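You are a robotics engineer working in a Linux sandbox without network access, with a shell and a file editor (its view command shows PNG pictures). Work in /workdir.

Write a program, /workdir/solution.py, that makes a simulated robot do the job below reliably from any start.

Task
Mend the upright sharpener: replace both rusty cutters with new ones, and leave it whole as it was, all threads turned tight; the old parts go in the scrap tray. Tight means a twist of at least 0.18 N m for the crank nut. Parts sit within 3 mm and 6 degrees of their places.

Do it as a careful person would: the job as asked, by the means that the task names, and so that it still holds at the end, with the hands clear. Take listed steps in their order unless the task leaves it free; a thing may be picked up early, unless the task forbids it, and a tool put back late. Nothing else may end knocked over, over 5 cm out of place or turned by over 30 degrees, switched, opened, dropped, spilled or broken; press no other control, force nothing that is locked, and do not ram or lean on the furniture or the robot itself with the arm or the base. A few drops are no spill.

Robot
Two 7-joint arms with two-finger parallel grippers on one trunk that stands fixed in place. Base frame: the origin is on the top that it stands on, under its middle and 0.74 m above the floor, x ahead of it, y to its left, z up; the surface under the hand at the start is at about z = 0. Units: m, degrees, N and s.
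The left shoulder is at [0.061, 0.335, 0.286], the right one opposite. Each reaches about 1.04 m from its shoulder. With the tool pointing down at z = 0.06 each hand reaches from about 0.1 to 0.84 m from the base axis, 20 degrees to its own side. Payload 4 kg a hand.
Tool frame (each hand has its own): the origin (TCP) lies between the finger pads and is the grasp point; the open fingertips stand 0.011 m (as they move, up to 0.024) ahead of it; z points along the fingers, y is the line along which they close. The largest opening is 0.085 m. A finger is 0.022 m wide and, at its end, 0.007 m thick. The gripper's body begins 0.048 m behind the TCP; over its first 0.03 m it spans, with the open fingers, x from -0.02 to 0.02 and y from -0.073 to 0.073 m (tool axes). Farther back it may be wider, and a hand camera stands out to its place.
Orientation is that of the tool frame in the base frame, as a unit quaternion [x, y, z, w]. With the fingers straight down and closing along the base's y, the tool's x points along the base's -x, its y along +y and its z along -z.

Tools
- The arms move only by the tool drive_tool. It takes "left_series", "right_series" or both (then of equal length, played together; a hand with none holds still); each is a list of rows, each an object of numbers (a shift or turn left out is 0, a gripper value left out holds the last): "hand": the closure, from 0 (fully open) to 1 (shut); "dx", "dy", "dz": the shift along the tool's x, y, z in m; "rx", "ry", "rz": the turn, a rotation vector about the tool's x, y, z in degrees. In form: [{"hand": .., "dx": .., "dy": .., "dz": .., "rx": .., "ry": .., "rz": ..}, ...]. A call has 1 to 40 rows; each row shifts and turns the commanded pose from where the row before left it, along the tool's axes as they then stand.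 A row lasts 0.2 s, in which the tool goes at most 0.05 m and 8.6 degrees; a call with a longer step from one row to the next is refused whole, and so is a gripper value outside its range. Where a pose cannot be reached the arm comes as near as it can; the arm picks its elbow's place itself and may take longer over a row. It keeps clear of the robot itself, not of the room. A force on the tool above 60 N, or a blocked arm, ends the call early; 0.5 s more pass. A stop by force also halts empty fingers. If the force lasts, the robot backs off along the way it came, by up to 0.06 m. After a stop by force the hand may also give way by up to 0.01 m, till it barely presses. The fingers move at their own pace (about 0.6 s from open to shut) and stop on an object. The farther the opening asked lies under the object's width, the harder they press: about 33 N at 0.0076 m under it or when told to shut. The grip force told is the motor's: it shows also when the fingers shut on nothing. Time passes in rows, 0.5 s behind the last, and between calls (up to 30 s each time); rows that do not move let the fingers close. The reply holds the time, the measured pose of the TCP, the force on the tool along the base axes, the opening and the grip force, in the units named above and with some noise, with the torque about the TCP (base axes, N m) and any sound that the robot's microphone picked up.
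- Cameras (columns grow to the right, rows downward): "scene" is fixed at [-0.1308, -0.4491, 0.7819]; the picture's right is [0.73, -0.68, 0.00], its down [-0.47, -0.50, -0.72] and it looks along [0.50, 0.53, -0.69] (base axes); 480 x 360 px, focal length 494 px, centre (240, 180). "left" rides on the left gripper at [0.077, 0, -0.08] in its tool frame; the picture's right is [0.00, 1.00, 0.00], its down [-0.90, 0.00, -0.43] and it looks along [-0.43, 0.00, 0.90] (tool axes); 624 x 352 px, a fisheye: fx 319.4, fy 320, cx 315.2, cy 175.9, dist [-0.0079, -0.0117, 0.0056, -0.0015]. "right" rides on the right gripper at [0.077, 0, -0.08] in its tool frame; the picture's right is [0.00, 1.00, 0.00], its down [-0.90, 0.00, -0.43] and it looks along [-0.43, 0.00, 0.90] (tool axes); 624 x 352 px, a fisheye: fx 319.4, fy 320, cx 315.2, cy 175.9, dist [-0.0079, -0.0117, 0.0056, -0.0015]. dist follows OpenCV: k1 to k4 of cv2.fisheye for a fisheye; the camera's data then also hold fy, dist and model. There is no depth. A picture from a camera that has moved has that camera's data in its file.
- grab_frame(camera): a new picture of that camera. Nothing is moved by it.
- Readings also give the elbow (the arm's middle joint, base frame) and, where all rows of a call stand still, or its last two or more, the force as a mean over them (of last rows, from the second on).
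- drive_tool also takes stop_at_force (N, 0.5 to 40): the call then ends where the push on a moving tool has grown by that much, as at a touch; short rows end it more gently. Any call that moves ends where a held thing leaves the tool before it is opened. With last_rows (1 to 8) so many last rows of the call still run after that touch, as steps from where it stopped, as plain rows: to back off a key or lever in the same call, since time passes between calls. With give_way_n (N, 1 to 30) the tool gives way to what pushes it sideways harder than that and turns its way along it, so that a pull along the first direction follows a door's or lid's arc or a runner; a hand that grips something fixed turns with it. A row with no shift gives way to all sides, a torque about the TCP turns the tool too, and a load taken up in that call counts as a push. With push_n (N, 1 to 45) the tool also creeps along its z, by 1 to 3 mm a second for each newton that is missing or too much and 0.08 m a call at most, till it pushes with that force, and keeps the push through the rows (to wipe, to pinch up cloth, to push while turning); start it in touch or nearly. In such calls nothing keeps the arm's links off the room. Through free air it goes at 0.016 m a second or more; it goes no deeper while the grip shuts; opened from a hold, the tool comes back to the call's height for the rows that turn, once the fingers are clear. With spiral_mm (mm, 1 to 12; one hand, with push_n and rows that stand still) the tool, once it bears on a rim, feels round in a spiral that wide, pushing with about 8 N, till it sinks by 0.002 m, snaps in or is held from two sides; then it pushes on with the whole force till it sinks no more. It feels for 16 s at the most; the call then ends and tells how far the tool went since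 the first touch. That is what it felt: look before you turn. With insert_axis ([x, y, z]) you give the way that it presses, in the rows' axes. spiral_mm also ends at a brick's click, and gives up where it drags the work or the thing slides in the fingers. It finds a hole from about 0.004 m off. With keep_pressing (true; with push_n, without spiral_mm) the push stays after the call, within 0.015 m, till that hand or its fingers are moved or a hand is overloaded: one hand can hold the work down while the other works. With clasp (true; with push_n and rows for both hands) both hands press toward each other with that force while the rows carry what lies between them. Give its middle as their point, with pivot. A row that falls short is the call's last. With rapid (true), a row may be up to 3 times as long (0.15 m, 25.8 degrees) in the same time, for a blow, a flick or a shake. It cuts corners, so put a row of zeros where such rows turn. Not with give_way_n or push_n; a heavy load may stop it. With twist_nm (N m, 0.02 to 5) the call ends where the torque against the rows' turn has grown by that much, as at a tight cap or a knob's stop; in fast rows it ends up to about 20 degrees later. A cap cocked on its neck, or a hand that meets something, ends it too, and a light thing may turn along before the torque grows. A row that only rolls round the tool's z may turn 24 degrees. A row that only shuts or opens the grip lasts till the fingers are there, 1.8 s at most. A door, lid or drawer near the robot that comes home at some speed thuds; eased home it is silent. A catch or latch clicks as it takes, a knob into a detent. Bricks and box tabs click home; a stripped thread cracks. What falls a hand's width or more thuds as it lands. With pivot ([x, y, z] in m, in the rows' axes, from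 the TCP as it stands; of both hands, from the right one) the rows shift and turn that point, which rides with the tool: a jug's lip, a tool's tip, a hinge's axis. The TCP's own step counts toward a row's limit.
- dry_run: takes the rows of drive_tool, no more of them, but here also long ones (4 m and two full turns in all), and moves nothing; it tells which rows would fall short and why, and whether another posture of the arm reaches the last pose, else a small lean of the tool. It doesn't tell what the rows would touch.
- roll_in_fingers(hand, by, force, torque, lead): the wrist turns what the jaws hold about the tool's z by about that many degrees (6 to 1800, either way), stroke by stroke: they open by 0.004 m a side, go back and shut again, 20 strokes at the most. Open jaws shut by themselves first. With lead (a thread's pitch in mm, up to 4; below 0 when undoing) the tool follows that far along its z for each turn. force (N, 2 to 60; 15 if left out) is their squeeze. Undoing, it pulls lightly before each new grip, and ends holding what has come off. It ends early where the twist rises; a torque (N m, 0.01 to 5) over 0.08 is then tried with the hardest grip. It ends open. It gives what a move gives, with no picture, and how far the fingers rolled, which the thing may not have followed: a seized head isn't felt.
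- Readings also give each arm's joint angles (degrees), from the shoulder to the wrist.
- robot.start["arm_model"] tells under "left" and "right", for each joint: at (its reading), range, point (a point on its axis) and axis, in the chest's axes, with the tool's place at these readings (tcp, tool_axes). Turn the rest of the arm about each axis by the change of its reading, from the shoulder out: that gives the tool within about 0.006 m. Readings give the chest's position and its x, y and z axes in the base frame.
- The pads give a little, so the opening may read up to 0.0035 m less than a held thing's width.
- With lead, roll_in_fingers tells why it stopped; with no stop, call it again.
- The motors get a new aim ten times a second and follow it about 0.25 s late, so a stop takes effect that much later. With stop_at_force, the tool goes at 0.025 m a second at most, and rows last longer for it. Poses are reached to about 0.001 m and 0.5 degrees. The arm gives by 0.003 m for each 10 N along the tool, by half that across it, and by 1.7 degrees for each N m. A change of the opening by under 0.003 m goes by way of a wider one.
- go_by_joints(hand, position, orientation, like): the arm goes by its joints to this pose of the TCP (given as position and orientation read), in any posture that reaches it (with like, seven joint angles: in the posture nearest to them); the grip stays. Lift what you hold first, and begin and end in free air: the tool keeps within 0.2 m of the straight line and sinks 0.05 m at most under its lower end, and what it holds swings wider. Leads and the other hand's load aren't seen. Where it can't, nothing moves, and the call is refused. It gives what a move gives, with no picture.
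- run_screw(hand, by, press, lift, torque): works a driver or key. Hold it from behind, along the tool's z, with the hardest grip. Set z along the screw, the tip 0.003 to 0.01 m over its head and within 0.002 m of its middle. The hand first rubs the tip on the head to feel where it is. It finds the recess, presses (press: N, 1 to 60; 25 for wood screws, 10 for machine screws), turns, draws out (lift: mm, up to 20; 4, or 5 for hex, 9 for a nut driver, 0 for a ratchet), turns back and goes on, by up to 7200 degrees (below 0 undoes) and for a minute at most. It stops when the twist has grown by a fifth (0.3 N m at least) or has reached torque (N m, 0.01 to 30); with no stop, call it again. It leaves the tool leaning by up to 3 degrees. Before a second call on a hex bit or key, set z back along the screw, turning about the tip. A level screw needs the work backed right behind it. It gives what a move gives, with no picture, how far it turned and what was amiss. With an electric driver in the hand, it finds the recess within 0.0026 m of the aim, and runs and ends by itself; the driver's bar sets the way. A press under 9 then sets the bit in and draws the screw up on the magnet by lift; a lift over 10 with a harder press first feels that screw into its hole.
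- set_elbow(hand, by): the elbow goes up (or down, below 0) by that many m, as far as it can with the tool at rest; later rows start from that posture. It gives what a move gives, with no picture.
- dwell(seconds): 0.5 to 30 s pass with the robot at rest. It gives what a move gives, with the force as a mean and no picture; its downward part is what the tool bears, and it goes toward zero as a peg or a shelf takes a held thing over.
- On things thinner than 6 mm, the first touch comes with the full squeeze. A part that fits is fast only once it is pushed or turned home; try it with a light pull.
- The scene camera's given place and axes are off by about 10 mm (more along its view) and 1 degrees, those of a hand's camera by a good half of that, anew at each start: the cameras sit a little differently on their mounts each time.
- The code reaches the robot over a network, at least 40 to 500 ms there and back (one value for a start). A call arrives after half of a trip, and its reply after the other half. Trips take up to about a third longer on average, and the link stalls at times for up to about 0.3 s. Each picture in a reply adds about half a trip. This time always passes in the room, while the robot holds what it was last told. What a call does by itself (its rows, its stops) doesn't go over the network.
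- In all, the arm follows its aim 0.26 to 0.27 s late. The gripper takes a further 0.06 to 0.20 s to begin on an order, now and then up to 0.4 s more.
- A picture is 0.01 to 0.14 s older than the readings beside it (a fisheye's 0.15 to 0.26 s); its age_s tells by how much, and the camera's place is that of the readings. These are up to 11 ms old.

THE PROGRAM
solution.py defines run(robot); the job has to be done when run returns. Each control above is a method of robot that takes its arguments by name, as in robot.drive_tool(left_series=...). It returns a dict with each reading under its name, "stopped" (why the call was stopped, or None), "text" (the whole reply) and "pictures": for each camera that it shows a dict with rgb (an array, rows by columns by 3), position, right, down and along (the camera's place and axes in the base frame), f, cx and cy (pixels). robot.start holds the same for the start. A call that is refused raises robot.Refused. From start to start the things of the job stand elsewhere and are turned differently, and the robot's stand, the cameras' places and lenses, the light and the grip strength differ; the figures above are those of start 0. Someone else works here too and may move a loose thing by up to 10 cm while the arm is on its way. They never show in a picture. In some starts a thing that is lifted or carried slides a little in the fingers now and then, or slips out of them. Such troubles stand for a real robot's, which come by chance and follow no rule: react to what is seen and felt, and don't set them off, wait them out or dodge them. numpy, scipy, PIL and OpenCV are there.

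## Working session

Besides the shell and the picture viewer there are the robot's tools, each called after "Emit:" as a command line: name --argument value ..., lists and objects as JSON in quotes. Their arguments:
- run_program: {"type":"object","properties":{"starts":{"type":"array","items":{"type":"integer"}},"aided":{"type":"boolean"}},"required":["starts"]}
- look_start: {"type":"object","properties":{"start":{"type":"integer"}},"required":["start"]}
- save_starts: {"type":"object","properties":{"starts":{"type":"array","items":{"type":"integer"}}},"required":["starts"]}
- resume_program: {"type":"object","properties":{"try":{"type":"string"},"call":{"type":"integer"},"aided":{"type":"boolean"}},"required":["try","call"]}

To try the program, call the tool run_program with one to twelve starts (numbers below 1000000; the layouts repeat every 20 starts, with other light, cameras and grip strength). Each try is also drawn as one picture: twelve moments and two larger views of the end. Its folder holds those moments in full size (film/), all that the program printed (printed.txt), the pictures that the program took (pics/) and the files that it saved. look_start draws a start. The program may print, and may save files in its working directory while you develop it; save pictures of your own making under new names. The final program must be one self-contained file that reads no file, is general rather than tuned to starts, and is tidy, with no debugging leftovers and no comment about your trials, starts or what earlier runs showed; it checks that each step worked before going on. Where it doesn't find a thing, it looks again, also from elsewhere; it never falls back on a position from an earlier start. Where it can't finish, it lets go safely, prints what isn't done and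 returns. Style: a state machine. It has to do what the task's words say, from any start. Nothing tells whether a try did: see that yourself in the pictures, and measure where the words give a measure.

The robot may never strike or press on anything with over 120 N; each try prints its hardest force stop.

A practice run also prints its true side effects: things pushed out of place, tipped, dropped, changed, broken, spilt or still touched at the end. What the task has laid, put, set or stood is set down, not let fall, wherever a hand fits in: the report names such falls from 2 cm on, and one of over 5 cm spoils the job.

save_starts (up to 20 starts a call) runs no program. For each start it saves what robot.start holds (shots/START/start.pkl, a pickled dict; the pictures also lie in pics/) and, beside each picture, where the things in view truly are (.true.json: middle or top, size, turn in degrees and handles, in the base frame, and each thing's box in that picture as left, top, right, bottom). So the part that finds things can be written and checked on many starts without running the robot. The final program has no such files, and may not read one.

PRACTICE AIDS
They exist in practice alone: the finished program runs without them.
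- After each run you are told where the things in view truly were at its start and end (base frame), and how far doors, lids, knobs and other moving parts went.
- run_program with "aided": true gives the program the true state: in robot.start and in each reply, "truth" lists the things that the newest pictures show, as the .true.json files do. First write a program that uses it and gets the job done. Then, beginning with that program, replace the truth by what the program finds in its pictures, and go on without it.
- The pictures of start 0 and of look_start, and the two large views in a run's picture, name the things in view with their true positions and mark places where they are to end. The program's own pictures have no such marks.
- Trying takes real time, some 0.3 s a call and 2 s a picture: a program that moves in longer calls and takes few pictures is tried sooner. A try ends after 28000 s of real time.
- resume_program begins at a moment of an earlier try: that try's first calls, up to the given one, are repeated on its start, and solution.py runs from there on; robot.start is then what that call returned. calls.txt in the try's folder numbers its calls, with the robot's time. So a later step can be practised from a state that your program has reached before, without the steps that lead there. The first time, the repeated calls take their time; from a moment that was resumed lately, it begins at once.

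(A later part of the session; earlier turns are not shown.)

```bash
cd /workdir; ls; ls runs | tail -15; cmp solution.py dev/old/final_1.py && echo same; wc -l solution.py; ls runs/033_start214
```

```text
dev
pics
runs
shots
solution.py
start0
032_start115
032_start116
032_start118
033_start210
033_start211
033_start212
033_start213
033_start214
033_start215
033_start216
033_start217
033_start218
033_start219
033_start222
033_start228
same
1787 solution.py
calls.txt
film
film.png
pics
printed.txt
solution.py
```

View /workdir/runs/033_start214/film.png

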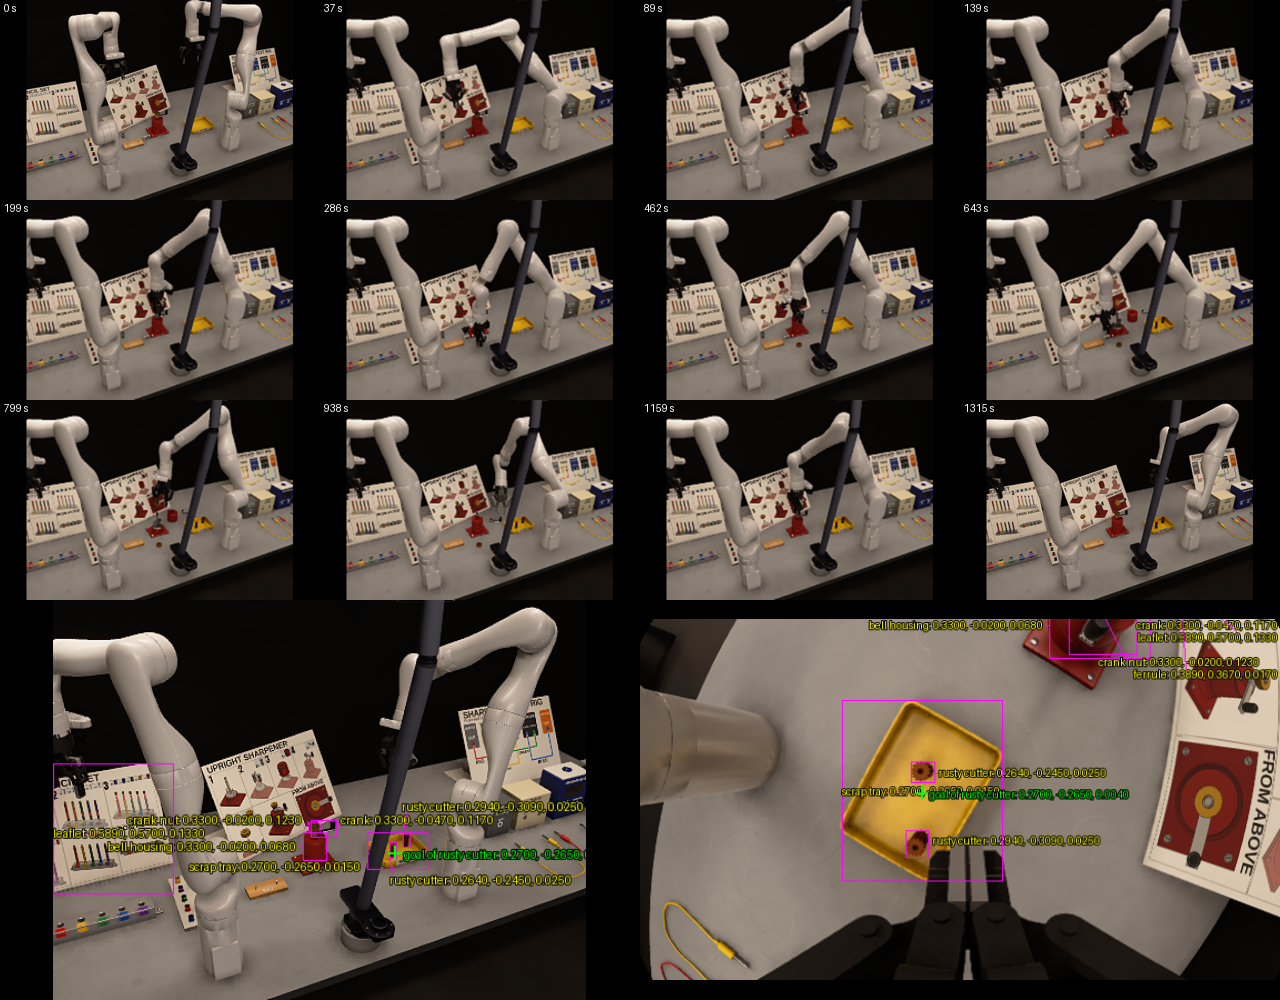

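View /workdir/runs/033_start217/film.png

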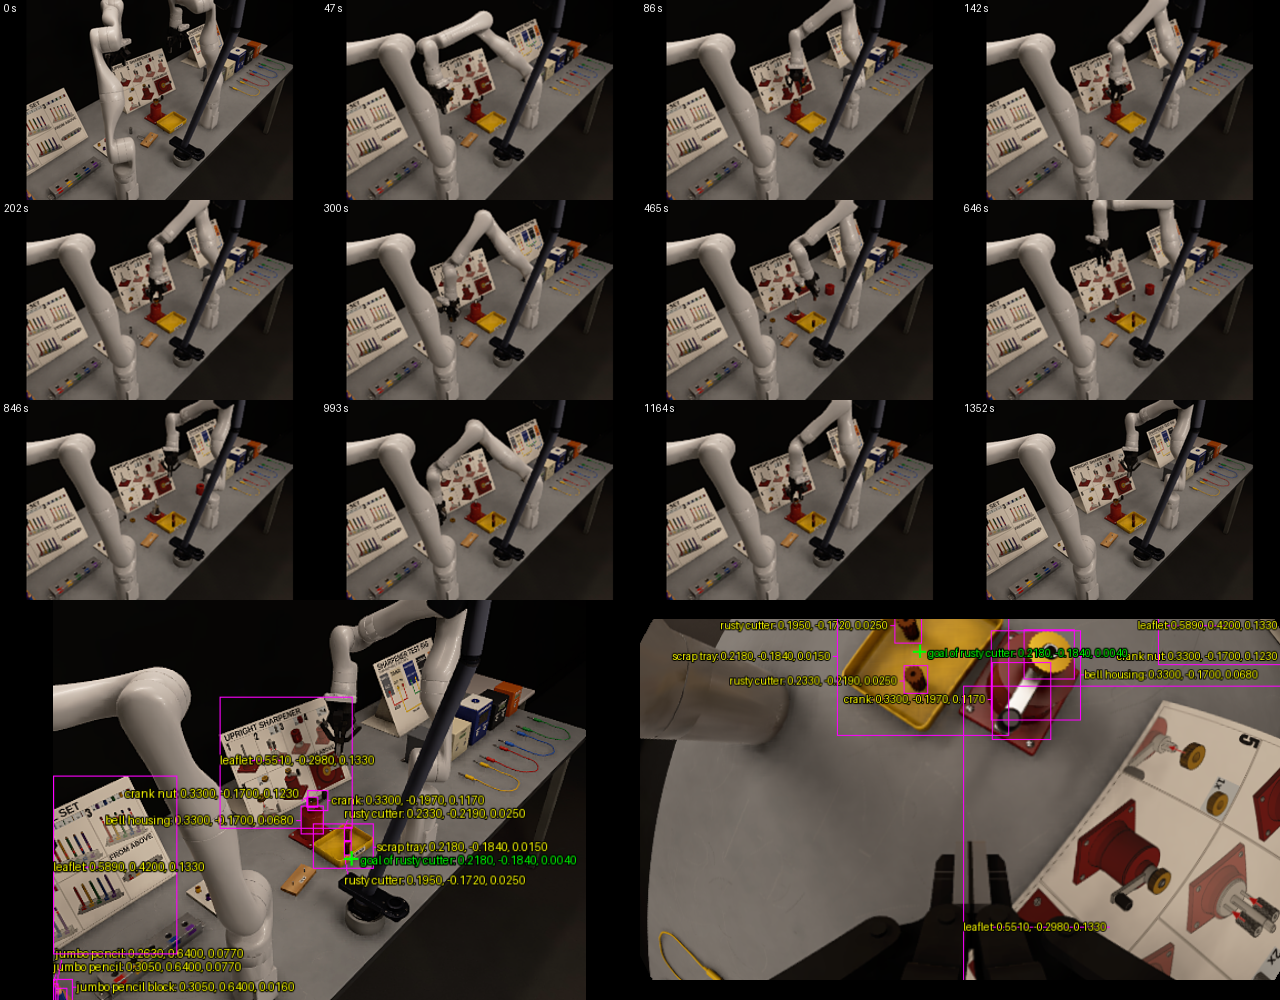

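```bash
cd /workdir; cat runs/033_start214/printed.txt; echo ------; cat runs/033_start217/printed.txt; ls dev; wc -l dev/p*.py
```

```text
Trouble while taking off the crank: the crank slipped from the fingers
The sharpener is mended.
------
Trouble while fitting the new cutters: the hand did not get through (out of reach)
Trouble while fitting the bell housing: the bell housing is not seen where it was
The sharpener is mended.
base.py
build.sh
c1.py
c2.py
c3.py
cases.pkl
drops.py
e1.py
e2.py
e3.py
e4.py
e5.py
e6.py
e7.py
e8.py
ed.py
ev.sh
hooks.py
hooks0.py
kin.py
layouts.py
lg.sh
lib.py
mont.py
mounts.pkl
old
old_p1.py
old_p3.py
old_p4.py
oor.py
p0_head.py
p1_arm.py
p2_picture.py
p3_shapes.py
p4_bench.py
p5_hand.py
p6_job.py
tests
tl.py
tr.py
x1.py
x2.py
x3.py
x4.py
x5.py
x6.py
   17 dev/p0_head.py
  212 dev/p1_arm.py
  146 dev/p2_picture.py
  100 dev/p3_shapes.py
  423 dev/p4_bench.py
  343 dev/p5_hand.py
  534 dev/p6_job.py
 1775 total
```

```bash
cd /workdir/dev; cat p0_head.py; cat p6_job.py
```

```text
"""Mend the upright sharpener: take it apart, swap its two cutters, and put it together again.

The right hand does the work and its camera all the looking; the left arm only keeps out of the way.
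Lengths are in metres and angles in degrees, in the base frame, unless a name says otherwise.
"""
import copy
import itertools
import math
from contextlib import contextmanager, suppress
from dataclasses import dataclass, replace
from enum import Enum
from functools import cached_property, partial

import cv2
import numpy as np
from scipy.optimize import least_squares
from scipy.spatial.transform import Rotation
# ---------------------------------------------------------------- the job

REST_HEIGHT = 0.35
LEFT_REST = (Pose(np.array([0.40, 0.58, REST_HEIGHT]), 125), [-35, 20, 0, 85, 0, 75, 90])
RIGHT_REST = (Pose(np.array([0.44, -0.32, REST_HEIGHT]), -85), [5, 15, 0, 95, 0, 70, 90])
SURVEY = [Pose(np.array(row[:3]), *row[3:]) for row in (
    (0.42, -0.38, 0.28, -50, 0), (0.42, -0.30, 0.28, -170, 0), (0.38, -0.08, 0.26, -180, 0), (0.36, 0.16, 0.26, -180, 0),
    (0.27, 0.19, 0.26, -140, 0), (0.28, 0.12, 0.25, 0, 15), (0.32, -0.07, 0.25, -10, 15), (0.34, -0.28, 0.24, -60, 20))]
INVENTORY = {TRAY: 1, BOARD: 1, BELL: 1, CRANK: 1, NUT: 1, RUSTY_CUTTER: 2, NEW_CUTTER: 2}

THREAD_PITCH = 0.00175
THREAD_LENGTH = 0.011       # how far the nut rises before it is off
STROKE = 270.0
NUT_GRIP = usual_grip(Thing(NUT, np.zeros(3), np.eye(3)))
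SNUG, TIGHT = 0.12, 0.26    # N m; the task asks for 0.18
NUT_DRAG = 1.5              # how far tightening the nut takes the crank along
MAX_TROUBLES = 10


class State(Enum):
    FIND_SHARPENER = "finding the sharpener"
    REMOVE_NUT = "taking off the crank nut"
    REMOVE_CRANK = "taking off the crank"
    REMOVE_BELL = "taking off the bell housing"
    SCRAP_CUTTERS = "putting the rusty cutters in the scrap tray"
    FIT_CUTTERS = "fitting the new cutters"
    FIT_BELL = "fitting the bell housing"
    FIT_CRANK = "fitting the crank"
    FIT_NUT = "fitting and tightening the crank nut"
    INSPECT = "the last check"
    RECOVER = "looking again"
    MAKE_WAY = "moving a part out of the way"
    GIVE_UP = "giving up"
    DONE = "done"


WANTED = {State.SCRAP_CUTTERS: RUSTY_CUTTER, State.FIT_CUTTERS: NEW_CUTTER, State.FIT_BELL: BELL, State.FIT_CRANK: CRANK}


class Repair:
    """The state machine. Each state works from what is known of the bench, so it can be run again."""

    def __init__(self, robot):
        self.hand, self.left = Hand(robot), Arm(robot, "left")
        self.arm = self.hand.arm
        self.stand = self.crank_yaw = None
        self.foreign = None     # the cells that things foreign to the job covered at first
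        self.shifted = []       # the kinds of parts that were moved out of the way
        self.interrupted, self.troubles = None, 0

    def run(self):
        handlers = {
            State.FIND_SHARPENER: self.find_sharpener, State.REMOVE_NUT: self.remove_nut,
            State.REMOVE_CRANK: self.remove_crank, State.REMOVE_BELL: self.remove_bell,
            State.SCRAP_CUTTERS: self.scrap_cutters, State.FIT_CUTTERS: self.fit_cutters,
            State.FIT_BELL: self.fit_bell, State.FIT_CRANK: self.fit_crank, State.FIT_NUT: self.fit_nut,
            State.INSPECT: self.inspect, State.RECOVER: self.recover, State.MAKE_WAY: self.make_way,
            State.GIVE_UP: self.give_up}
        state = State.FIND_SHARPENER
        while state is not State.DONE:
            try:
                state = handlers[state]()
            except (Trouble, self.hand.robot.Refused) as trouble:
                print(f"Trouble while {state.value}: {trouble}")
                self.troubles += 1
                self.hand.misses += 1
                if state not in (State.RECOVER, State.MAKE_WAY):
                    self.interrupted = getattr(trouble, "redo", None) or state
                state = State.RECOVER if self.troubles <= MAX_TROUBLES else State.GIVE_UP

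    # ---- what is where

    def seats(self, kind):
        """Things of this kind as they sit in the sharpener."""
        offsets = (PIN_OFFSET, -PIN_OFFSET) if kind in (NEW_CUTTER, RUSTY_CUTTER) else (0,)
        axes = turn("z", self.crank_yaw) if kind is CRANK else self.stand.axes
        return [Thing(kind, self.stand.place(np.array([offset, 0, kind.seat])), axes) for offset in offsets]

    def is_mounted(self, thing):
        return flat_distance(thing.middle, self.stand.middle) < 0.025 and thing.middle[2] > 0.04

    def is_scrapped(self, thing):
        return any((np.abs((thing.middle - tray.middle) @ tray.axes)[:2] < (0.07, 0.05)).all() for tray in self.known(TRAY))

    def known(self, kind):
        return [thing for thing in self.hand.things if thing.kind is kind]

    def mounted(self, kind):
        return [thing for thing in self.known(kind) if self.is_mounted(thing)]

    def free_seats(self, kind):
        return [seat for seat in self.seats(kind)
                if kind.seat and all(np.linalg.norm(seat.middle - thing.middle) > 0.005 for thing in self.hand.things)]

    def loose(self, kind):
        things = [thing for thing in self.known(kind) if not self.is_mounted(thing)]
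        if not things:
            raise Trouble(f"no {kind.name} was found")
        return max(things, key=lambda thing: thing.upright + thing.score)

    # ---- looking round

    def survey(self):
        """Pictures of the whole bench, from other places each time."""
        shift, pictures = 0.03 * min(self.troubles, 1) * heading(137.5 * self.troubles), []
        for pose in SURVEY:
            self.hand.travel(replace(pose, position=pose.position + shift), opening=0)
            pictures.append(self.hand.look())
        return pictures

    def views_of(self, point):
        """Close pictures from four sides and from above; the hand leans or rises where it lacks reach or room."""
        point, room, pictures = at_height(point, 0), self.hand.room(), []
        stances = [Grip(0.175 * UP, bearing(point - self.arm.shoulder) - turned, 0, 0.029) for turned in (70, 150, 230, 310)]
        stances.append(Grip(0.27 * UP - tool_axes(-50, 15) @ CAMERA_IN_TOOL, -50, 15, 0.029))
        for stance in stances:
            for higher, lean in itertools.product((0, 0.12), (0, -LEAN, LEAN)):
                tried = replace(stance.raised(higher), pitch=stance.pitch + lean)
                if self.hand.ease(room, tried, point, 0)[0] > 3:
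                    with suppress(OutOfReach):
                        self.hand.travel(tried.at(point, 0), tried.opening)
                    pictures.append(self.hand.look())
                    break
        return pictures

    def seen_in_seat(self, seat, pictures):
        """The part as the pictures show it there. The nut may stand high, the crank sag or point elsewhere."""
        views = best_views(pictures, seat.middle)
        if seat.kind is not CRANK:
            return seat.fitted(views, 0.002, rise=THREAD_LENGTH if seat.kind is NUT else 0.0)
        rough = [Thing(CRANK_ARM, seat.middle, turn("z", yaw)).fitted(views, 0.002, 10) for yaw in range(-180, 180, 20)]
        arm = max(rough, key=lambda thing: thing.score).fitted(views, 0.001, 3, tilt=5)
        yaw = bearing(arm.place(np.array(KNOB.point) / 1000) - seat.middle)
        return replace(seat.moved(seat.middle, yaw), score=arm.score)

    def confirm(self, kinds, pictures, redo=None):
        """See that the sharpener holds these kinds of parts. Returns them as seen."""
        parts = [self.seen_in_seat(seat, pictures) for kind in kinds for seat in self.mounted(kind)]
        for part in parts:
            if part.score < SEATED:
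                raise Trouble(f"the {part.kind.name} is not seen in its seat", redo)
        return parts

    def take_stock(self, pictures, doubted=()):
        """Find all that is not known to be in the sharpener, and what else is in the way. Returns what had to be sought."""
        things, first, sought = self.hand.things, self.foreign is None, []
        loose = [thing for thing in things if thing is not self.stand and not self.is_mounted(thing)]
        in_place = [thing.fitted(best_views(pictures, thing.middle), 0.004, 6) for thing in loose]
        sure = [seen for thing, seen in zip(loose, in_place) if seen.score > CONVINCING and thing not in doubted]
        things[:] = [self.stand, *filter(self.is_mounted, things), *sure]
        for kind, count in INVENTORY.items():
            for seat in self.free_seats(kind):
                if len(self.known(kind)) < count and self.seen_in_seat(seat, pictures).score > SEATED + kind.decoy:
                    things.append(seat)
            missing = count - len(self.known(kind))
            if missing:
                area, foreign = (WORK_AREA, too_wide_for(kind, pictures, things)) if first else (WIDER_AREA, self.foreign)
                faint = [thing for thing in in_place if thing.kind is kind and thing not in things]
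                found = [thing for thing in best_apart(faint + search(kind, missing, pictures, things, area, foreign), missing)
                         if thing.score > (CONVINCING if first else PLAUSIBLE)]
                things += found
                sought += found
        self.hand.clutter = clutter(pictures, things)
        if first:
            if len(self.known(NEW_CUTTER)) < 2 or not self.known(TRAY):
                raise Trouble("the new cutters and the tray are not all seen")
            self.foreign = self.hand.clutter > 0
        return sought

    def strays(self):
        """The two largest spots round the sharpener that were bare at first and now lie under something unknown."""
        new = (self.hand.clutter > 0) & ~widened(self.foreign, 0.009) & (np.linalg.norm(PLAN - self.stand.middle, axis=2) < 0.4)
        spots = blobs(cv2.morphologyEx(new.astype(np.uint8), cv2.MORPH_OPEN, disc(2)))
        return [PLAN[spot].mean(axis=0) for spot in itertools.islice(spots, 2)]

    def feel_top(self):
        """The height of the nut's top. Near home the spindle's tip is felt instead; that counts as home."""
        pose = Pose(at_height(self.stand.middle, NUT_HOME + tip_reach(0)), self.stand.yaw)
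        self.hand.travel(pose.raised(0.022), opening=0)
        top = NUT_HOME + self.hand.touch(pose, 0.018, 0.005)
        self.hand.go(pose.raised(0.022))
        return top if top > SPINDLE_TIP + 0.0007 else NUT_HOME

    # ---- moving parts

    def park(self):
        self.hand.park(self.stand.middle, self.crank_yaw)

    def unmount(self, thing, grip):
        """Draw a part up off its pin or the spindle."""
        self.hand.travel(grip.on(thing), grip.opening)
        self.hand.grasp(thing, grip)
        self.hand.lift_off(SPINDLE_TIP + 0.003 - (thing.middle[2] - thing.depth))

    def roll_over(self, thing, least_ease):
        """Swing a thing toward upright; if that cannot be done with that ease where it lies, lay it where it can."""
        grip = self.hand.best_grip(thing)
        pictures = self.hand.close_in(thing, grip)
        flutes = slant(thing, pictures[1:], -1) - slant(thing, pictures[1:], 1) if thing.kind is NEW_CUTTER else 1
        if flutes < 0:
            thing.axes = turn("z", 180) @ thing.axes
            grip = Grip(turn("z", 180) @ grip.position, grip.yaw + 180, grip.pitch, grip.width)
        ease = self.hand.ease(self.hand.room(thing), usual_grip(thing), thing.middle, thing.yaw)[0]
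        steep = abs(flutes) > 0.12 and ease - 5 * self.hand.snag_count(thing.middle) > least_ease
        with self.hand.noting_snag(thing.middle):
            if steep:
                grip = usual_grip(thing)
                self.hand.travel(grip.on(thing), grip.opening)
            self.hand.grasp(thing, grip)
        self.hand.lift_off(0.02)
        if steep:
            self.hand.load = self.hand.load.rolled_over()
        self.park()

    def seated_load(self, seat):
        """The load in the seat, turned as the hand can put it there; None if the grip will not do."""
        thing, grip = self.hand.load.thing, self.hand.load.grip
        if grip.pitch or grip.width != usual_grip(thing).width or thing.axes[2, 2] < 0.999:
            return None
        hand_square = seat.yaw - grip.yaw + np.array([0, 180])
        for yaw in {CRANK: [seat.yaw], BELL: [seat.yaw, *hand_square]}.get(thing.kind, hand_square):
            pose = grip.at(seat.middle, yaw)
            if self.arm.strain(pose.position, pose.axes) < 0.8:
                return thing.moved(seat.middle, yaw)
        return None

    def fetch(self, seat):
        """Take a loose part in a grip that lets it into its seat. Returns it as it will sit there."""
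        for attempt in range(8):
            thing = self.loose(seat.kind)
            if not thing.upright:
                self.roll_over(thing, 2.5 - 0.75 * attempt)
                continue
            self.hand.pick(thing)
            seated = self.seated_load(seat)
            if seated:
                return seated
            self.park()
        raise Trouble(f"no good grip on the {seat.kind.name} was found")

    def mount(self, seat, entry, slack=0.004, proud=0.0):
        """Lower a loose part till it stands `proud` over its seat. It first meets its pin `entry` higher."""
        seated = self.fetch(seat)
        pose = self.hand.load.grip.on(seated).raised(proud)
        self.hand.travel(pose)
        self.hand.glide(pose.raised(entry + 0.012))
        if self.hand.sink(pose, slack) > slack + 0.004:
            raise Trouble(f"the {seat.kind.name} does not go down into its seat")
        self.hand.release(seated)

    def scrap(self):
        """Stand the load in the tray, after a look at where the tray is now."""
        tray, load = self.loose(TRAY), self.hand.load
        inside = lift(np.add.outer(np.linspace(-0.044, 0.044, 12), 1j * np.linspace(-0.024, 0.024, 7)).ravel(), 0)
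        for looked in (False, True):
            spots = tray.place(inside) * (1, 1, 0) + (TRAY_FLOOR + load.thing.depth) * UP
            site = self.hand.best_site(self.hand.room(tray), spots, np.arange(-180, 180, 15))
            if not looked:
                self.hand.travel(load.grip.on(site))
                self.hand.refit(tray, [self.hand.look()], 0.015)
        self.hand.set_down(site)

    def swing_crank(self, crank, yaw):
        """Turn the mounted crank by its knob."""
        grip = grip_at(crank, KNOB, 0, 0)
        self.hand.travel(grip.on(crank), grip.opening)
        self.hand.glide(grip.on(crank), force=4.0)
        self.hand.squeeze(grip, "crank's knob")
        by = wrap(yaw - crank.yaw)
        for part in np.linspace(0, by, math.ceil(abs(by) / 10) + 1)[1:]:
            self.hand.glide(grip.at(crank.middle, crank.yaw + part), force=8.0, step=0.002)
        self.arm.set_opening(grip.opening)
        self.hand.glide(self.arm.aim.raised(HOVER))

    # ---- the nut

    def round_the_nut(self, top, end):
        """Open fingers round the nut, the wrist wound to one end (+1 or -1) of its stroke."""
        yaw = bearing(self.stand.middle - self.arm.shoulder) - 180 + end * STROKE / 2
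        pose = NUT_GRIP.at(at_height(self.stand.middle, top - NUT.height / 2), yaw)
        self.hand.travel(pose, NUT_GRIP.opening)
        self.hand.glide(pose)
        return pose

    def turn_nut(self, degrees, follow=True, **options):
        """One stroke, anticlockwise. Returns why it was stopped, or None."""
        self.hand.squeeze(NUT_GRIP, NUT.name)
        return self.arm.roll(degrees, follow * THREAD_PITCH * degrees / 360, **options)

    def wind_back(self, pose):
        self.arm.set_opening(NUT_GRIP.opening)
        if self.arm.roll(pose.yaw - self.arm.aim.yaw):
            raise Trouble("the open fingers met something beside the nut")
        if np.linalg.norm(self.arm.aim.position - pose.position) > 0.0007:
            self.hand.glide(pose)

    def nut_is_fast(self):
        """Try the nut with a light pull; a free one is left lifted."""
        before = self.arm.position[2]
        self.arm.move(self.arm.aim.raised(0.010), step=0.0015, stop_at_force=7)
        return self.arm.position[2] - before < 0.004

    def lift_nut(self, rest):
        """Take the free nut, which the fingers hold that way up, off the spindle."""
        nut, = self.mounted(NUT)
        nut.middle, nut.axes = self.arm.position - NUT_GRIP.position, turn("z", self.arm.aim.yaw) @ rest.axes
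        self.hand.hold(nut, NUT_GRIP)
        self.hand.lift_off(0.010)

    def unscrew(self):
        top, rise = self.feel_top(), THREAD_PITCH * STROKE / 360
        pose = self.round_the_nut(top, -1)
        while top < NUT_HOME + THREAD_LENGTH + 3 * rise:
            if self.turn_nut(STROKE):
                raise Trouble("the nut does not turn")
            top, pose = top + rise, pose.raised(rise)
            if top > NUT_HOME + THREAD_LENGTH - rise and not self.nut_is_fast():
                return self.lift_nut(NUT.rests[0])
            self.wind_back(pose)
        raise Trouble("the nut does not come off")

    def start_thread(self, pose):
        """Press and turn till the nut has caught; turn it back if it binds."""
        for _ in range(3):
            cocked = self.turn_nut(-STROKE, follow=False, push_n=4, twist_nm=SNUG)
            self.arm.adopt_reading()
            fast = not cocked and self.nut_is_fast()
            if cocked:
                self.arm.roll(pose.yaw - self.arm.aim.yaw)
            elif not fast:
                self.hand.touch(self.arm.aim, 0.0, 0.016)
            self.wind_back(pose)
            if fast:
                return
        raise Trouble("the nut does not catch the thread")

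    def check_thread(self, pose):
        """A nut that sits low must be on the thread; upside down it only slides over it."""
        self.hand.squeeze(NUT_GRIP, NUT.name)
        if not self.nut_is_fast():
            self.lift_nut(NUT.rests[-1])
            raise Trouble("the nut slides over the thread and has to be turned over", State.FIT_CRANK)
        self.wind_back(pose)

    def run_down(self, pose, top):
        """Screw the nut down till it is snug, slowly over the last part."""
        while top > NUT_HOME - 0.004:
            near = top < NUT_HOME + 0.0025
            stroke, swing = (200.0, 5.0) if near else (STROKE, 8.0)
            snug = self.turn_nut(-stroke, swing=swing, twist_nm=SNUG)
            top -= THREAD_PITCH * stroke / 360
            self.wind_back(pose.lifted_to(max(top, NUT_HOME - 0.001) - NUT.height / 2 + NUT_GRIP.position[2]))
            if snug and near:
                return
        raise Trouble("the nut does not get snug")

    def tighten(self):
        """Turn till the twist is there, and once more to see that the nut stays put."""
        for _ in range(4):
            start = self.arm.aim.yaw
            reached = self.turn_nut(-40.0, follow=False, swing=1.0, twist_nm=TIGHT)
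            turned = start - self.arm.aim.yaw
            self.arm.set_opening(NUT_GRIP.opening)
            if reached and turned < 3:
                return
        raise Trouble("the nut does not get tight")

    # ---- the states

    def find_sharpener(self):
        for arm, (pose, posture) in ((self.left, LEFT_REST), (self.arm, RIGHT_REST)):
            if arm.aim.position[2] < REST_HEIGHT:
                arm.move(arm.aim.lifted_to(REST_HEIGHT))
            arm.go_by_joints(pose, posture)
        pictures = self.survey()
        guess = next(sharpener_guesses(pictures), None)
        if guess is None:
            raise Trouble("the sharpener is not seen")
        close = self.views_of(guess.middle)
        stand = calibrate(pictures + close, self.hand.mount, guess)
        if stand is None:
            raise Trouble("the sharpener's screws and nut are not made out")
        stand.axes = turn("z", wrap(stand.yaw + 90, 180) - 90)
        crank = self.seen_in_seat(Thing(CRANK, stand.middle + CRANK.seat * UP, stand.axes), close)
        if crank.score < SEATED:
            raise Trouble("the crank is not made out")
        self.stand, self.crank_yaw = stand, crank.yaw
        self.hand.things[:] = [seat for kind in (RUSTY_CUTTER, BELL, CRANK, NUT) for seat in self.seats(kind)]
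        self.take_stock(pictures + close)
        return State.REMOVE_NUT

    def remove_nut(self):
        if self.mounted(NUT):
            self.unscrew()
            self.park()
        return State.REMOVE_CRANK

    def remove_crank(self):
        for crank in self.mounted(CRANK):
            self.unmount(crank, usual_grip(crank))
            self.park()
        return State.REMOVE_BELL

    def remove_bell(self):
        for bell in self.mounted(BELL):
            self.unmount(bell, usual_grip(bell))
            self.park()
        self.confirm([RUSTY_CUTTER], self.views_of(self.stand.middle))
        return State.SCRAP_CUTTERS

    def scrap_cutters(self):
        for cutter in self.known(RUSTY_CUTTER):
            if self.is_mounted(cutter):
                self.unmount(cutter, usual_grip(cutter, bearing(self.stand.middle - cutter.middle) - cutter.yaw, -LEAN))
            elif not self.is_scrapped(cutter):
                self.hand.pick(cutter, -LEAN)
            else:
                continue
            self.scrap()
        return State.FIT_CUTTERS

    def fit_cutters(self):
        for seat in self.free_seats(NEW_CUTTER):
            self.mount(seat, entry=0.030)
        if not self.mounted(BELL):
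            self.confirm([NEW_CUTTER], self.views_of(self.stand.middle))
        return State.FIT_BELL

    def fit_bell(self):
        for seat in self.free_seats(BELL):
            self.mount(seat, entry=0.097)
        return State.FIT_CRANK

    def fit_crank(self):
        for seat in self.free_seats(CRANK):
            self.mount(seat, entry=0.030)
        for _ in range(0 if self.mounted(NUT) else 3):
            crank, = self.confirm([CRANK], self.views_of(self.stand.middle))
            if abs(wrap(self.crank_yaw + NUT_DRAG - crank.yaw)) < 2:
                break
            self.swing_crank(crank, self.crank_yaw + NUT_DRAG)
        return State.FIT_NUT

    def fit_nut(self):
        for seat in self.free_seats(NUT):
            self.mount(seat, entry=0.005, slack=0.002, proud=THREAD_LENGTH)
        top = self.feel_top()
        pose = self.round_the_nut(top, 1)
        if top > NUT_HOME + THREAD_LENGTH - 0.002:
            self.start_thread(pose)
            top -= THREAD_PITCH * STROKE / 360
        else:
            self.check_thread(pose)
        self.run_down(pose, top)
        self.tighten()
        return State.INSPECT

    def inspect(self):
        if self.feel_top() > NUT_HOME:
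            raise Trouble("the nut stands too high", State.REMOVE_NUT)
        close = self.views_of(self.stand.middle)
        _, crank = self.confirm([NUT, CRANK], close)
        if abs(wrap(crank.yaw - self.crank_yaw)) > 5:
            raise Trouble("the crank has turned away", State.REMOVE_NUT)
        self.take_stock(close + self.survey())
        if sum(map(self.is_scrapped, self.known(RUSTY_CUTTER))) < 2:
            raise Trouble("the tray is not seen to hold both rusty cutters", State.SCRAP_CUTTERS)
        print("The sharpener is mended.")
        return State.DONE

    def let_go(self):
        """Empty the hand without dropping anything, and raise it."""
        if self.hand.load:
            self.hand.glide(self.arm.aim.lifted_to(max(self.arm.aim.position[2], 0.21)), force=20.0)
            self.park()
        if self.arm.reading("gripper_force") > 2:
            self.arm.set_opening(self.arm.opening + 0.014)
        self.hand.glide(self.arm.aim.lifted_to(max(self.arm.aim.position[2], 0.18)), force=20.0)

    def rest_arm(self):
        """Bring back the working posture, from which the elbow strays in awkward reaches."""
        with suppress(OutOfReach):
            self.hand.travel(self.arm.at_ease(self.arm.aim).lifted_to(REST_HEIGHT))
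        self.arm.go_by_joints(*RIGHT_REST)

    def recover(self):
        self.let_go()
        if self.stand is None:
            return State.FIND_SHARPENER
        self.rest_arm()
        pictures = self.survey() + self.views_of(self.stand.middle)
        sought = self.take_stock(pictures)
        spots = [thing.middle for thing in sought]
        if len(self.hand.things) <= sum(INVENTORY.values()) or any(thing.score < CERTAIN for thing in sought):
            spots += self.strays()
        for spot in spots:
            pictures += self.views_of(spot)
            self.rest_arm()
        if spots:
            self.take_stock(pictures, sought)
        if self.hand.misses >= 2 and self.interrupted in WANTED:
            return State.MAKE_WAY
        return State.REMOVE_NUT if self.interrupted is State.FIND_SHARPENER else self.interrupted

    def make_way(self):
        """Move a part that hems in the wanted one or, if that is not clearly seen, may hide it."""
        kind, self.hand.misses = WANTED[self.interrupted], 0
        parts = [thing for thing in self.hand.things
                 if thing.kind.seat and not self.is_mounted(thing) and not self.is_scrapped(thing)]
        wanted = [part for part in parts if part.kind is kind]
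        if len(self.known(kind)) == INVENTORY[kind] and all(part.score > CONVINCING for part in wanted):
            parts = [part for part in parts if any(part.gap_to(other) < 0.04 for other in wanted)]
        parts = [part for part in parts if part.kind is not kind]
        if not parts:
            return self.interrupted
        part = min(parts, key=lambda part: (self.shifted.count(part.kind), part.score))
        self.shifted.append(part.kind)
        self.hand.snags.append(part.middle)
        self.hand.pick(part)
        self.park()
        return State.RECOVER

    def give_up(self):
        try:
            self.let_go()
        except (Trouble, self.hand.robot.Refused) as trouble:
            print(f"The hand is not clear: {trouble}")
        steps = list(State)
        print("Not done:", "; ".join(state.value for state in steps[steps.index(self.interrupted):steps.index(State.RECOVER)]))
        return State.DONE


def run(robot):
    Repair(robot).run()
```

```bash
cd /workdir/dev; cat p5_hand.py
```

```text
# ---------------------------------------------------------------- grips

PAD_TO_TIP = 0.009          # from the middle of what the pads hold to the fingertips
TRAVEL_HEIGHT = 0.150       # all that is carried stays above this
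HOVER = 0.040               # the fingers clear a thing when they are this far over their grip
LEAN, STEEP = 22.0, 55.0
FINGER_PROFILE = ((0, 0.008), (0.008, 0.012), (0.018, 0.016), (0.031, 0.025), (0.043, 0.034), (0.054, 0.048))
WRIST_PROFILE = ((0.074, 0.045), (0.13, 0.05), (0.17, 0.06), (0.23, 0.08), (0.31, 0.08))


def tip_reach(opening):
    """How far the fingertips stand ahead of the TCP."""
    return 0.024 - 0.013 * (opening / MAX_OPENING) ** 2


def hand_points(opening):
    """Points over the fingers, the gripper's body, the camera and the wrist, in the tool frame."""
    def slab(xs, ys, z):
        return lift(np.add.outer(xs, 1j * np.asarray(ys)).ravel(), z)

    def fingers(back, thickness):
        inner = opening / 2
        ys = np.array([inner, inner + thickness / 2, min(inner + thickness, 0.073)])
        return slab((-0.011, 0, 0.011), np.r_[ys, -ys], tip_reach(opening) - back)

    parts = [fingers(back, thickness) for back, thickness in FINGER_PROFILE]
    parts += [slab(np.linspace(-0.02, 0.02, 4), np.linspace(-0.073, 0.073, 13), -0.044)]
    parts += [slab(np.linspace(0.045, 0.105, 6), np.linspace(-0.045, 0.045, 8), z) for z in (-0.056, -0.13)]
    parts += [lift(radius * CIRCLE, -back) for back, radius in WRIST_PROFILE]
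    return np.vstack(parts)


@dataclass
class Grip(Pose):
    """The hand's pose relative to a thing whose middle is the origin and whose yaw is 0."""
    width: float = 0.0

    @property
    def opening(self):
        return min(self.width + 0.017, MAX_OPENING)

    @property
    def style(self):
        return self.yaw, self.pitch, self.width

    def at(self, middle, yaw):
        return Pose(middle + turn("z", yaw) @ self.position, yaw + self.yaw, self.pitch)

    def on(self, thing):
        return self.at(thing.middle, thing.yaw)


def grip_at(thing, hold, yaw, pitch):
    """Brings the pads to the hold, or as near as the floor under the thing lets the fingertips come."""
    across, _, ahead = tool_axes(yaw, pitch).T
    tip = turn("z", -thing.yaw) @ thing.axes @ hold.point / 1000 + PAD_TO_TIP * ahead
    tip[2] = max(tip[2], 0.0025 + 0.011 * abs(across[2]) - thing.depth)
    return Grip(tip - tip_reach(hold.width / 1000) * ahead, yaw, pitch, hold.width / 1000)


def usual_grip(thing, yaw=0.0, pitch=0.0):
    """The grip in which an upright part is taken out and put in; for one that is not, the grip to roll it over."""
    if thing.upright:
        return grip_at(thing, thing.rest.holds[0], yaw, pitch)
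    return grip_at(thing, thing.rest.roll_over, 0.0, STEEP)


def grips_for(thing, lean=0.0):
    """The ways to take a loose thing from above, each with a cost."""
    for rank, hold in enumerate(thing.rest.holds):
        for yaw, pitch in itertools.product(hold.yaws, (0, -LEAN, LEAN)):
            grip = grip_at(thing, hold, yaw, pitch)
            cost = 1.5 * (rank + abs(pitch - lean) / LEAN) + abs(yaw) / (120 if thing.rest.period and thing.upright else 900)
            for shift, more in ((0 * UP, 0.0), (0.003 * UP, 1.2), (0.006 * heading(yaw), 3.0), (-0.006 * heading(yaw), 3.0)):
                yield replace(grip, position=grip.position + shift), cost + more


@dataclass
class Load:
    """What the hand holds, with its middle at the origin and its yaw 0, and how."""
    thing: Thing
    grip: Grip

    @property
    def name(self):
        return self.thing.kind.name

    def points(self):
        return (np.vstack(self.thing.solids())[::3] + 0.001 * UP - self.grip.position) @ self.grip.axes

    def rolled_over(self):
        """The same hold once the wrist has swung the thing from its side upright, or from its head on to its side."""
        kind, rest = self.thing.kind, self.thing.rest
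        swing = kind.rests[int(rest.angles[1] > 90)].axes @ rest.axes.T
        grip = Grip(swing @ self.grip.position, *yaw_and_pitch(swing @ self.grip.axes), self.grip.width)
        return Load(replace(self.thing, axes=swing @ self.thing.axes), grip)


# ---------------------------------------------------------------- the working hand

class Hand:
    """The right hand with its camera, and what it knows of the bench."""

    def __init__(self, robot):
        self.robot, self.arm = robot, Arm(robot, "right")
        self.mount = np.zeros(6)
        self.things, self.load = [], None
        self.tried_grips, self.misses = [], 0       # since the last good grasp
        self.snags = []                             # spots that have given trouble
        self.clutter = np.zeros(PLAN.shape[:2], np.float32)

    # ---- planning

    def room(self, *without, caution=1.0):
        heights = np.maximum(caution * self.clutter, heights_of([thing for thing in self.things if thing not in without]))
        heights[:, [0, -1]] = TALLEST       # anything may stand to either side of the plan
        for post in self.arm.shoulder * np.array([(1, 1, 0), (0, 0, 0), (1, -1, 0)]):
            heights[np.linalg.norm(PLAN - post, axis=2) < 0.06] = 1.0
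        return Room(heights)

    def snag_count(self, spots):
        """How many snags were met at each spot; those nearby count in part."""
        return sum(np.maximum(1 - np.linalg.norm((spots - snag)[..., :2], axis=-1) / 0.12, 0) for snag in self.snags)

    @contextmanager
    def noting_snag(self, spot):
        """Remember the spot if the hand runs into trouble there; a lost load is not the spot's fault."""
        load = self.load
        try:
            yield
        except Trouble:
            if self.load is load:
                self.snags.append(spot)
            raise

    def points(self, opening):
        return np.vstack([hand_points(opening)] + ([self.load.points()] if self.load else []))

    @staticmethod
    def travel_level(points, axes):
        return TRAVEL_HEIGHT - (points @ axes[2]).min()

    def ease(self, room, grip, middles, yaw, ample=0.012, load=None):
        """How well the hand can come down to that grip on a thing at each of the middles; -inf if not at all."""
        shut = hand_points(grip.width)
        points = np.vstack([hand_points(grip.opening), shut[shut[:, 2] > 0]] + ([load.points()] if load else []))
        pose = grip.at(np.atleast_2d(middles), yaw)
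        over = pose.position * (1, 1, 0) + self.travel_level(points, pose.axes) * UP
        strain = np.maximum(self.arm.strain(pose.position, pose.axes), self.arm.strain(over, pose.axes))
        gap = room.clearance(pose.position[:, None] + points @ pose.axes.T)
        if grip.pitch == STEEP:
            links = self.arm.links(pose.position, pose.axes) - (LINK_RADIUS + ample) * UP
            gap = np.minimum(gap, room.clearance(links) - LINK_RADIUS)
        return np.where((strain < 1.25) & (gap > 0.002), 4 * np.minimum(gap / ample, 1) - strain - 8 * (strain > 1), -np.inf)

    def best_grip(self, thing, lean=0.0):
        """Grips that have just failed, that may graze the thing itself or that count on low clutter come last."""
        def merit(grip, cost):
            safe, daring = (self.ease(room, grip, thing.middle, thing.yaw)[0] for room in rooms)
            pose = grip.on(thing)
            grazes = thing.covers(pose.position + hand_points(grip.opening) @ pose.axes.T)
            return max(safe, daring - 6) - cost - 3 * self.tried_grips.count(grip.style) - 5 * grazes

        rooms = [self.room(thing, caution=caution) for caution in (1.0, 0.6)]
        grip, cost = max(grips_for(thing, lean), key=lambda choice: merit(*choice))
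        if not np.isfinite(merit(grip, cost)):
            raise Trouble(f"the hand has no way to the {thing.kind.name}")
        self.tried_grips.append(grip.style)
        return grip

    def best_site(self, room, spots, yaws, next_grip=None, costs=0.0):
        """The load where it can be set down best and, if possible, be taken again with `next_grip`."""
        merits = np.array([self.ease(room, self.load.grip, spots, yaw, 0.025, self.load) for yaw in yaws])
        merits -= costs + 15 * self.snag_count(spots)
        if next_grip:
            weight = 3 if next_grip.pitch == STEEP else 1
            merits += weight * np.maximum([self.ease(room, next_grip, spots, yaw, 0.025) for yaw in yaws], -5)
        if not np.isfinite(merits).any():
            raise Trouble(f"there is no room for the {self.load.name}")
        i, k = np.unravel_index(merits.argmax(), merits.shape)
        return self.load.thing.moved(spots[k], yaws[i])

    # ---- moving

    def move(self, *waypoints, **options):
        stopped = self.arm.move(*waypoints, **options)
        self.check_load()
        return stopped

    def go(self, *waypoints, **options):
        stopped = self.move(*waypoints, **options)
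        if stopped:
            raise (OutOfReach if stopped == FELL_SHORT else Trouble)(f"the hand did not get through ({stopped})")

    def glide(self, pose, force=6.0, **options):
        """Go there slowly, expecting to touch nothing."""
        self.go(self.arm.wound(pose), stop_at_force=force, **options)

    def touch(self, pose, early, late, force=3.0):
        """Come down till something is met, between `early` over the pose and `late` under it; returns how far over."""
        pose = self.arm.wound(pose)
        if not (self.move(pose.raised(early), stop_at_force=force + 2)
                or self.move(pose.raised(-late), step=0.002, stop_at_force=force)):
            raise Trouble("nothing was met where it should be")
        return self.arm.position[2] - pose.position[2]

    def sink(self, pose, slack):
        """Bring the load down to the pose; if it hangs on the way, press, then feel round. Returns how far over it stays."""
        height = self.touch(pose, 0.005, 0.014)
        for feeling in ({}, {"spiral_mm": 5}):
            if height > slack:
                self.arm.drive([{}, {}], push_n=8, **feeling)
                self.arm.adopt_reading()
                self.check_load()
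                height = self.arm.position[2] - pose.position[2]
                if height > slack and self.arm.force[2] < 3:
                    height = self.touch(pose, min(height, 0.005), 0.014)
        return height

    def check_load(self):
        if self.load and self.arm.opening < max(self.load.grip.width - 0.006, 0.0005):
            name, self.load = self.load.name, None
            raise Trouble(f"the {name} slipped from the fingers")

    def route(self, goal, points):
        """The way over everything to the goal or to a place right above it, round what would strain the arm."""
        def aloft(pose):
            return pose.lifted_to(max(pose.position[2], self.travel_level(points, pose.axes)))

        def cost(route):
            poses = [pose for first, last in zip(route, route[1:]) for pose in first.toward(last, 0.02, 15)]
            gaps = np.array([room.clearance(pose.position + points @ pose.axes.T) for pose in poses])
            strains = np.array([self.arm.strain(pose.position, pose.axes) for pose in poses])
            steps = 0.01 + 2 * np.maximum(strains - 0.5, 0) ** 2 + np.maximum(1 - gaps / 0.015, 0)
            return 5 * route[0].position[2] + steps.sum()

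        room, start, end = self.room(), aloft(self.arm.aim), aloft(goal)
        detours = ([], [replace(end, position=start.position)], [replace(start, position=end.position)],
                   [aloft(self.arm.at_ease(pose)) for pose in (start, end)])
        routes = [[pose.raised(extra) for pose in (start, *detour, end)] for extra in (0, 0.06, 0.14) for detour in detours]
        return [*min(routes, key=cost), end]

    def travel(self, goal, opening=None):
        start, *route = self.route(self.arm.wound(goal), self.points(max(self.arm.opening, opening or 0)))
        if start.position[2] > self.arm.aim.position[2] + 0.002:
            self.go(start)
        self.go(*route, opening=opening)

    # ---- looking

    def look(self):
        self.arm.drive([{}])
        self.check_load()
        shot = self.robot.grab_frame(camera=self.arm.side)["pictures"][self.arm.side]
        return Picture(shot, self.arm.opening, self.mount)

    def refit(self, thing, pictures, reach, swing=12):
        """Correct a known thing's pose by the pictures. Returns by how much."""
        seen = thing.fitted(pictures, reach, swing)
        if seen.score < PLAUSIBLE:
            raise Trouble(f"the {thing.kind.name} is not seen where it was")
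        shift = flat_distance(seen.middle, thing.middle)
        thing.middle, thing.axes = seen.middle, seen.axes
        return shift

    def close_in(self, thing, grip):
        """Bring the open fingers just over a loose thing, looking on the way. Returns the pictures."""
        self.travel(grip.on(thing), grip.opening)
        pictures = [self.look()]
        self.refit(thing, pictures, 0.012)
        for _ in range(3):
            self.glide(grip.on(thing).raised(HOVER))
            pictures.append(self.look())
            if self.refit(thing, pictures[-1:], 0.006, 6) < 0.003:
                return pictures
        self.refit(thing, pictures, 0.006, 6)       # they disagree one by one
        return pictures

    # ---- taking and putting

    def squeeze(self, grip, name):
        if not max(grip.width - 0.005, 0.0005) < self.arm.set_opening(0) < grip.width + 0.003:
            self.arm.set_opening(grip.opening)
            raise Trouble(f"the fingers did not close on the {name}")

    def grasp(self, thing, grip):
        """From above, come down round the thing and close on it."""
        pose = self.arm.wound(grip.on(thing))
        if flat_distance(pose.position, self.arm.aim.position) > 0.001:
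            self.glide(pose.lifted_to(self.arm.aim.position[2]))
        self.glide(pose, force=4.0)
        self.squeeze(grip, thing.kind.name)
        self.hold(thing, grip)

    def hold(self, thing, grip):
        """Note how the thing sits in the fingers, which have drawn it to their middle."""
        miss, across = self.arm.position - grip.on(thing).position, self.arm.aim.axes[:, 1]
        miss = turn("z", -thing.yaw) @ (miss - (miss @ across) * across)
        self.load = Load(thing.moved(np.zeros(3), 0), replace(grip, position=grip.position + miss))
        self.things.remove(thing)
        self.tried_grips, self.misses = [], 0

    def lift_off(self, height):
        self.glide(self.arm.aim.raised(height), force=15.0)

    def pick(self, thing, lean=0.0):
        grip = self.best_grip(thing, lean)
        self.close_in(thing, grip)
        self.grasp(thing, grip)
        self.lift_off(0.02)

    def release(self, thing):
        """Ease off, open and rise clear, leaving the load as this thing."""
        if self.arm.force[2] > 3:
            self.move(self.arm.aim.raised(GIVE[2] * (self.arm.force[2] - 1)), step=0.002)
        grip, self.load = self.load.grip, None
        self.things.append(thing)
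        self.arm.set_opening(grip.opening)
        with suppress(OutOfReach):      # feeling round leaves the commanded pose a little aside
            self.glide(self.arm.aim.raised(HOVER))

    def set_down(self, site):
        """Stand the load there and see that it stays, where the camera can tell."""
        pose = self.load.grip.on(site)
        with self.noting_snag(site.middle):
            self.travel(pose)
            if self.touch(pose, 0.008, 0.015) > 0.015:
                raise Trouble(f"the {self.load.name} cannot be brought down there")
        thing = site.settled()
        self.release(thing)
        if pose.pitch > -30:
            self.refit(thing, [self.look()], 0.008)

    def park(self, near, facing):
        """Set the load down on the bare table, with space around it and within reach of its usual grip."""
        room, thing = self.room(), self.load.thing
        spots = PLAN[::4, ::4][WORK_AREA[::4, ::4]]
        space = room.clearance(spots[:, None]) - thing.kind.radius
        spots, space = spots[space > 0.015], space[space > 0.015]
        yaws = facing + np.arange(-180, 180, 15)
        costs = (np.abs(yaws - facing)[:, None] / 180 + 3 * np.linalg.norm((spots - near)[:, :2], axis=1)
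                 + 40 * np.maximum(0.06 - space, 0))
        self.set_down(self.best_site(room, spots + thing.depth * UP, yaws, usual_grip(thing), costs))
```

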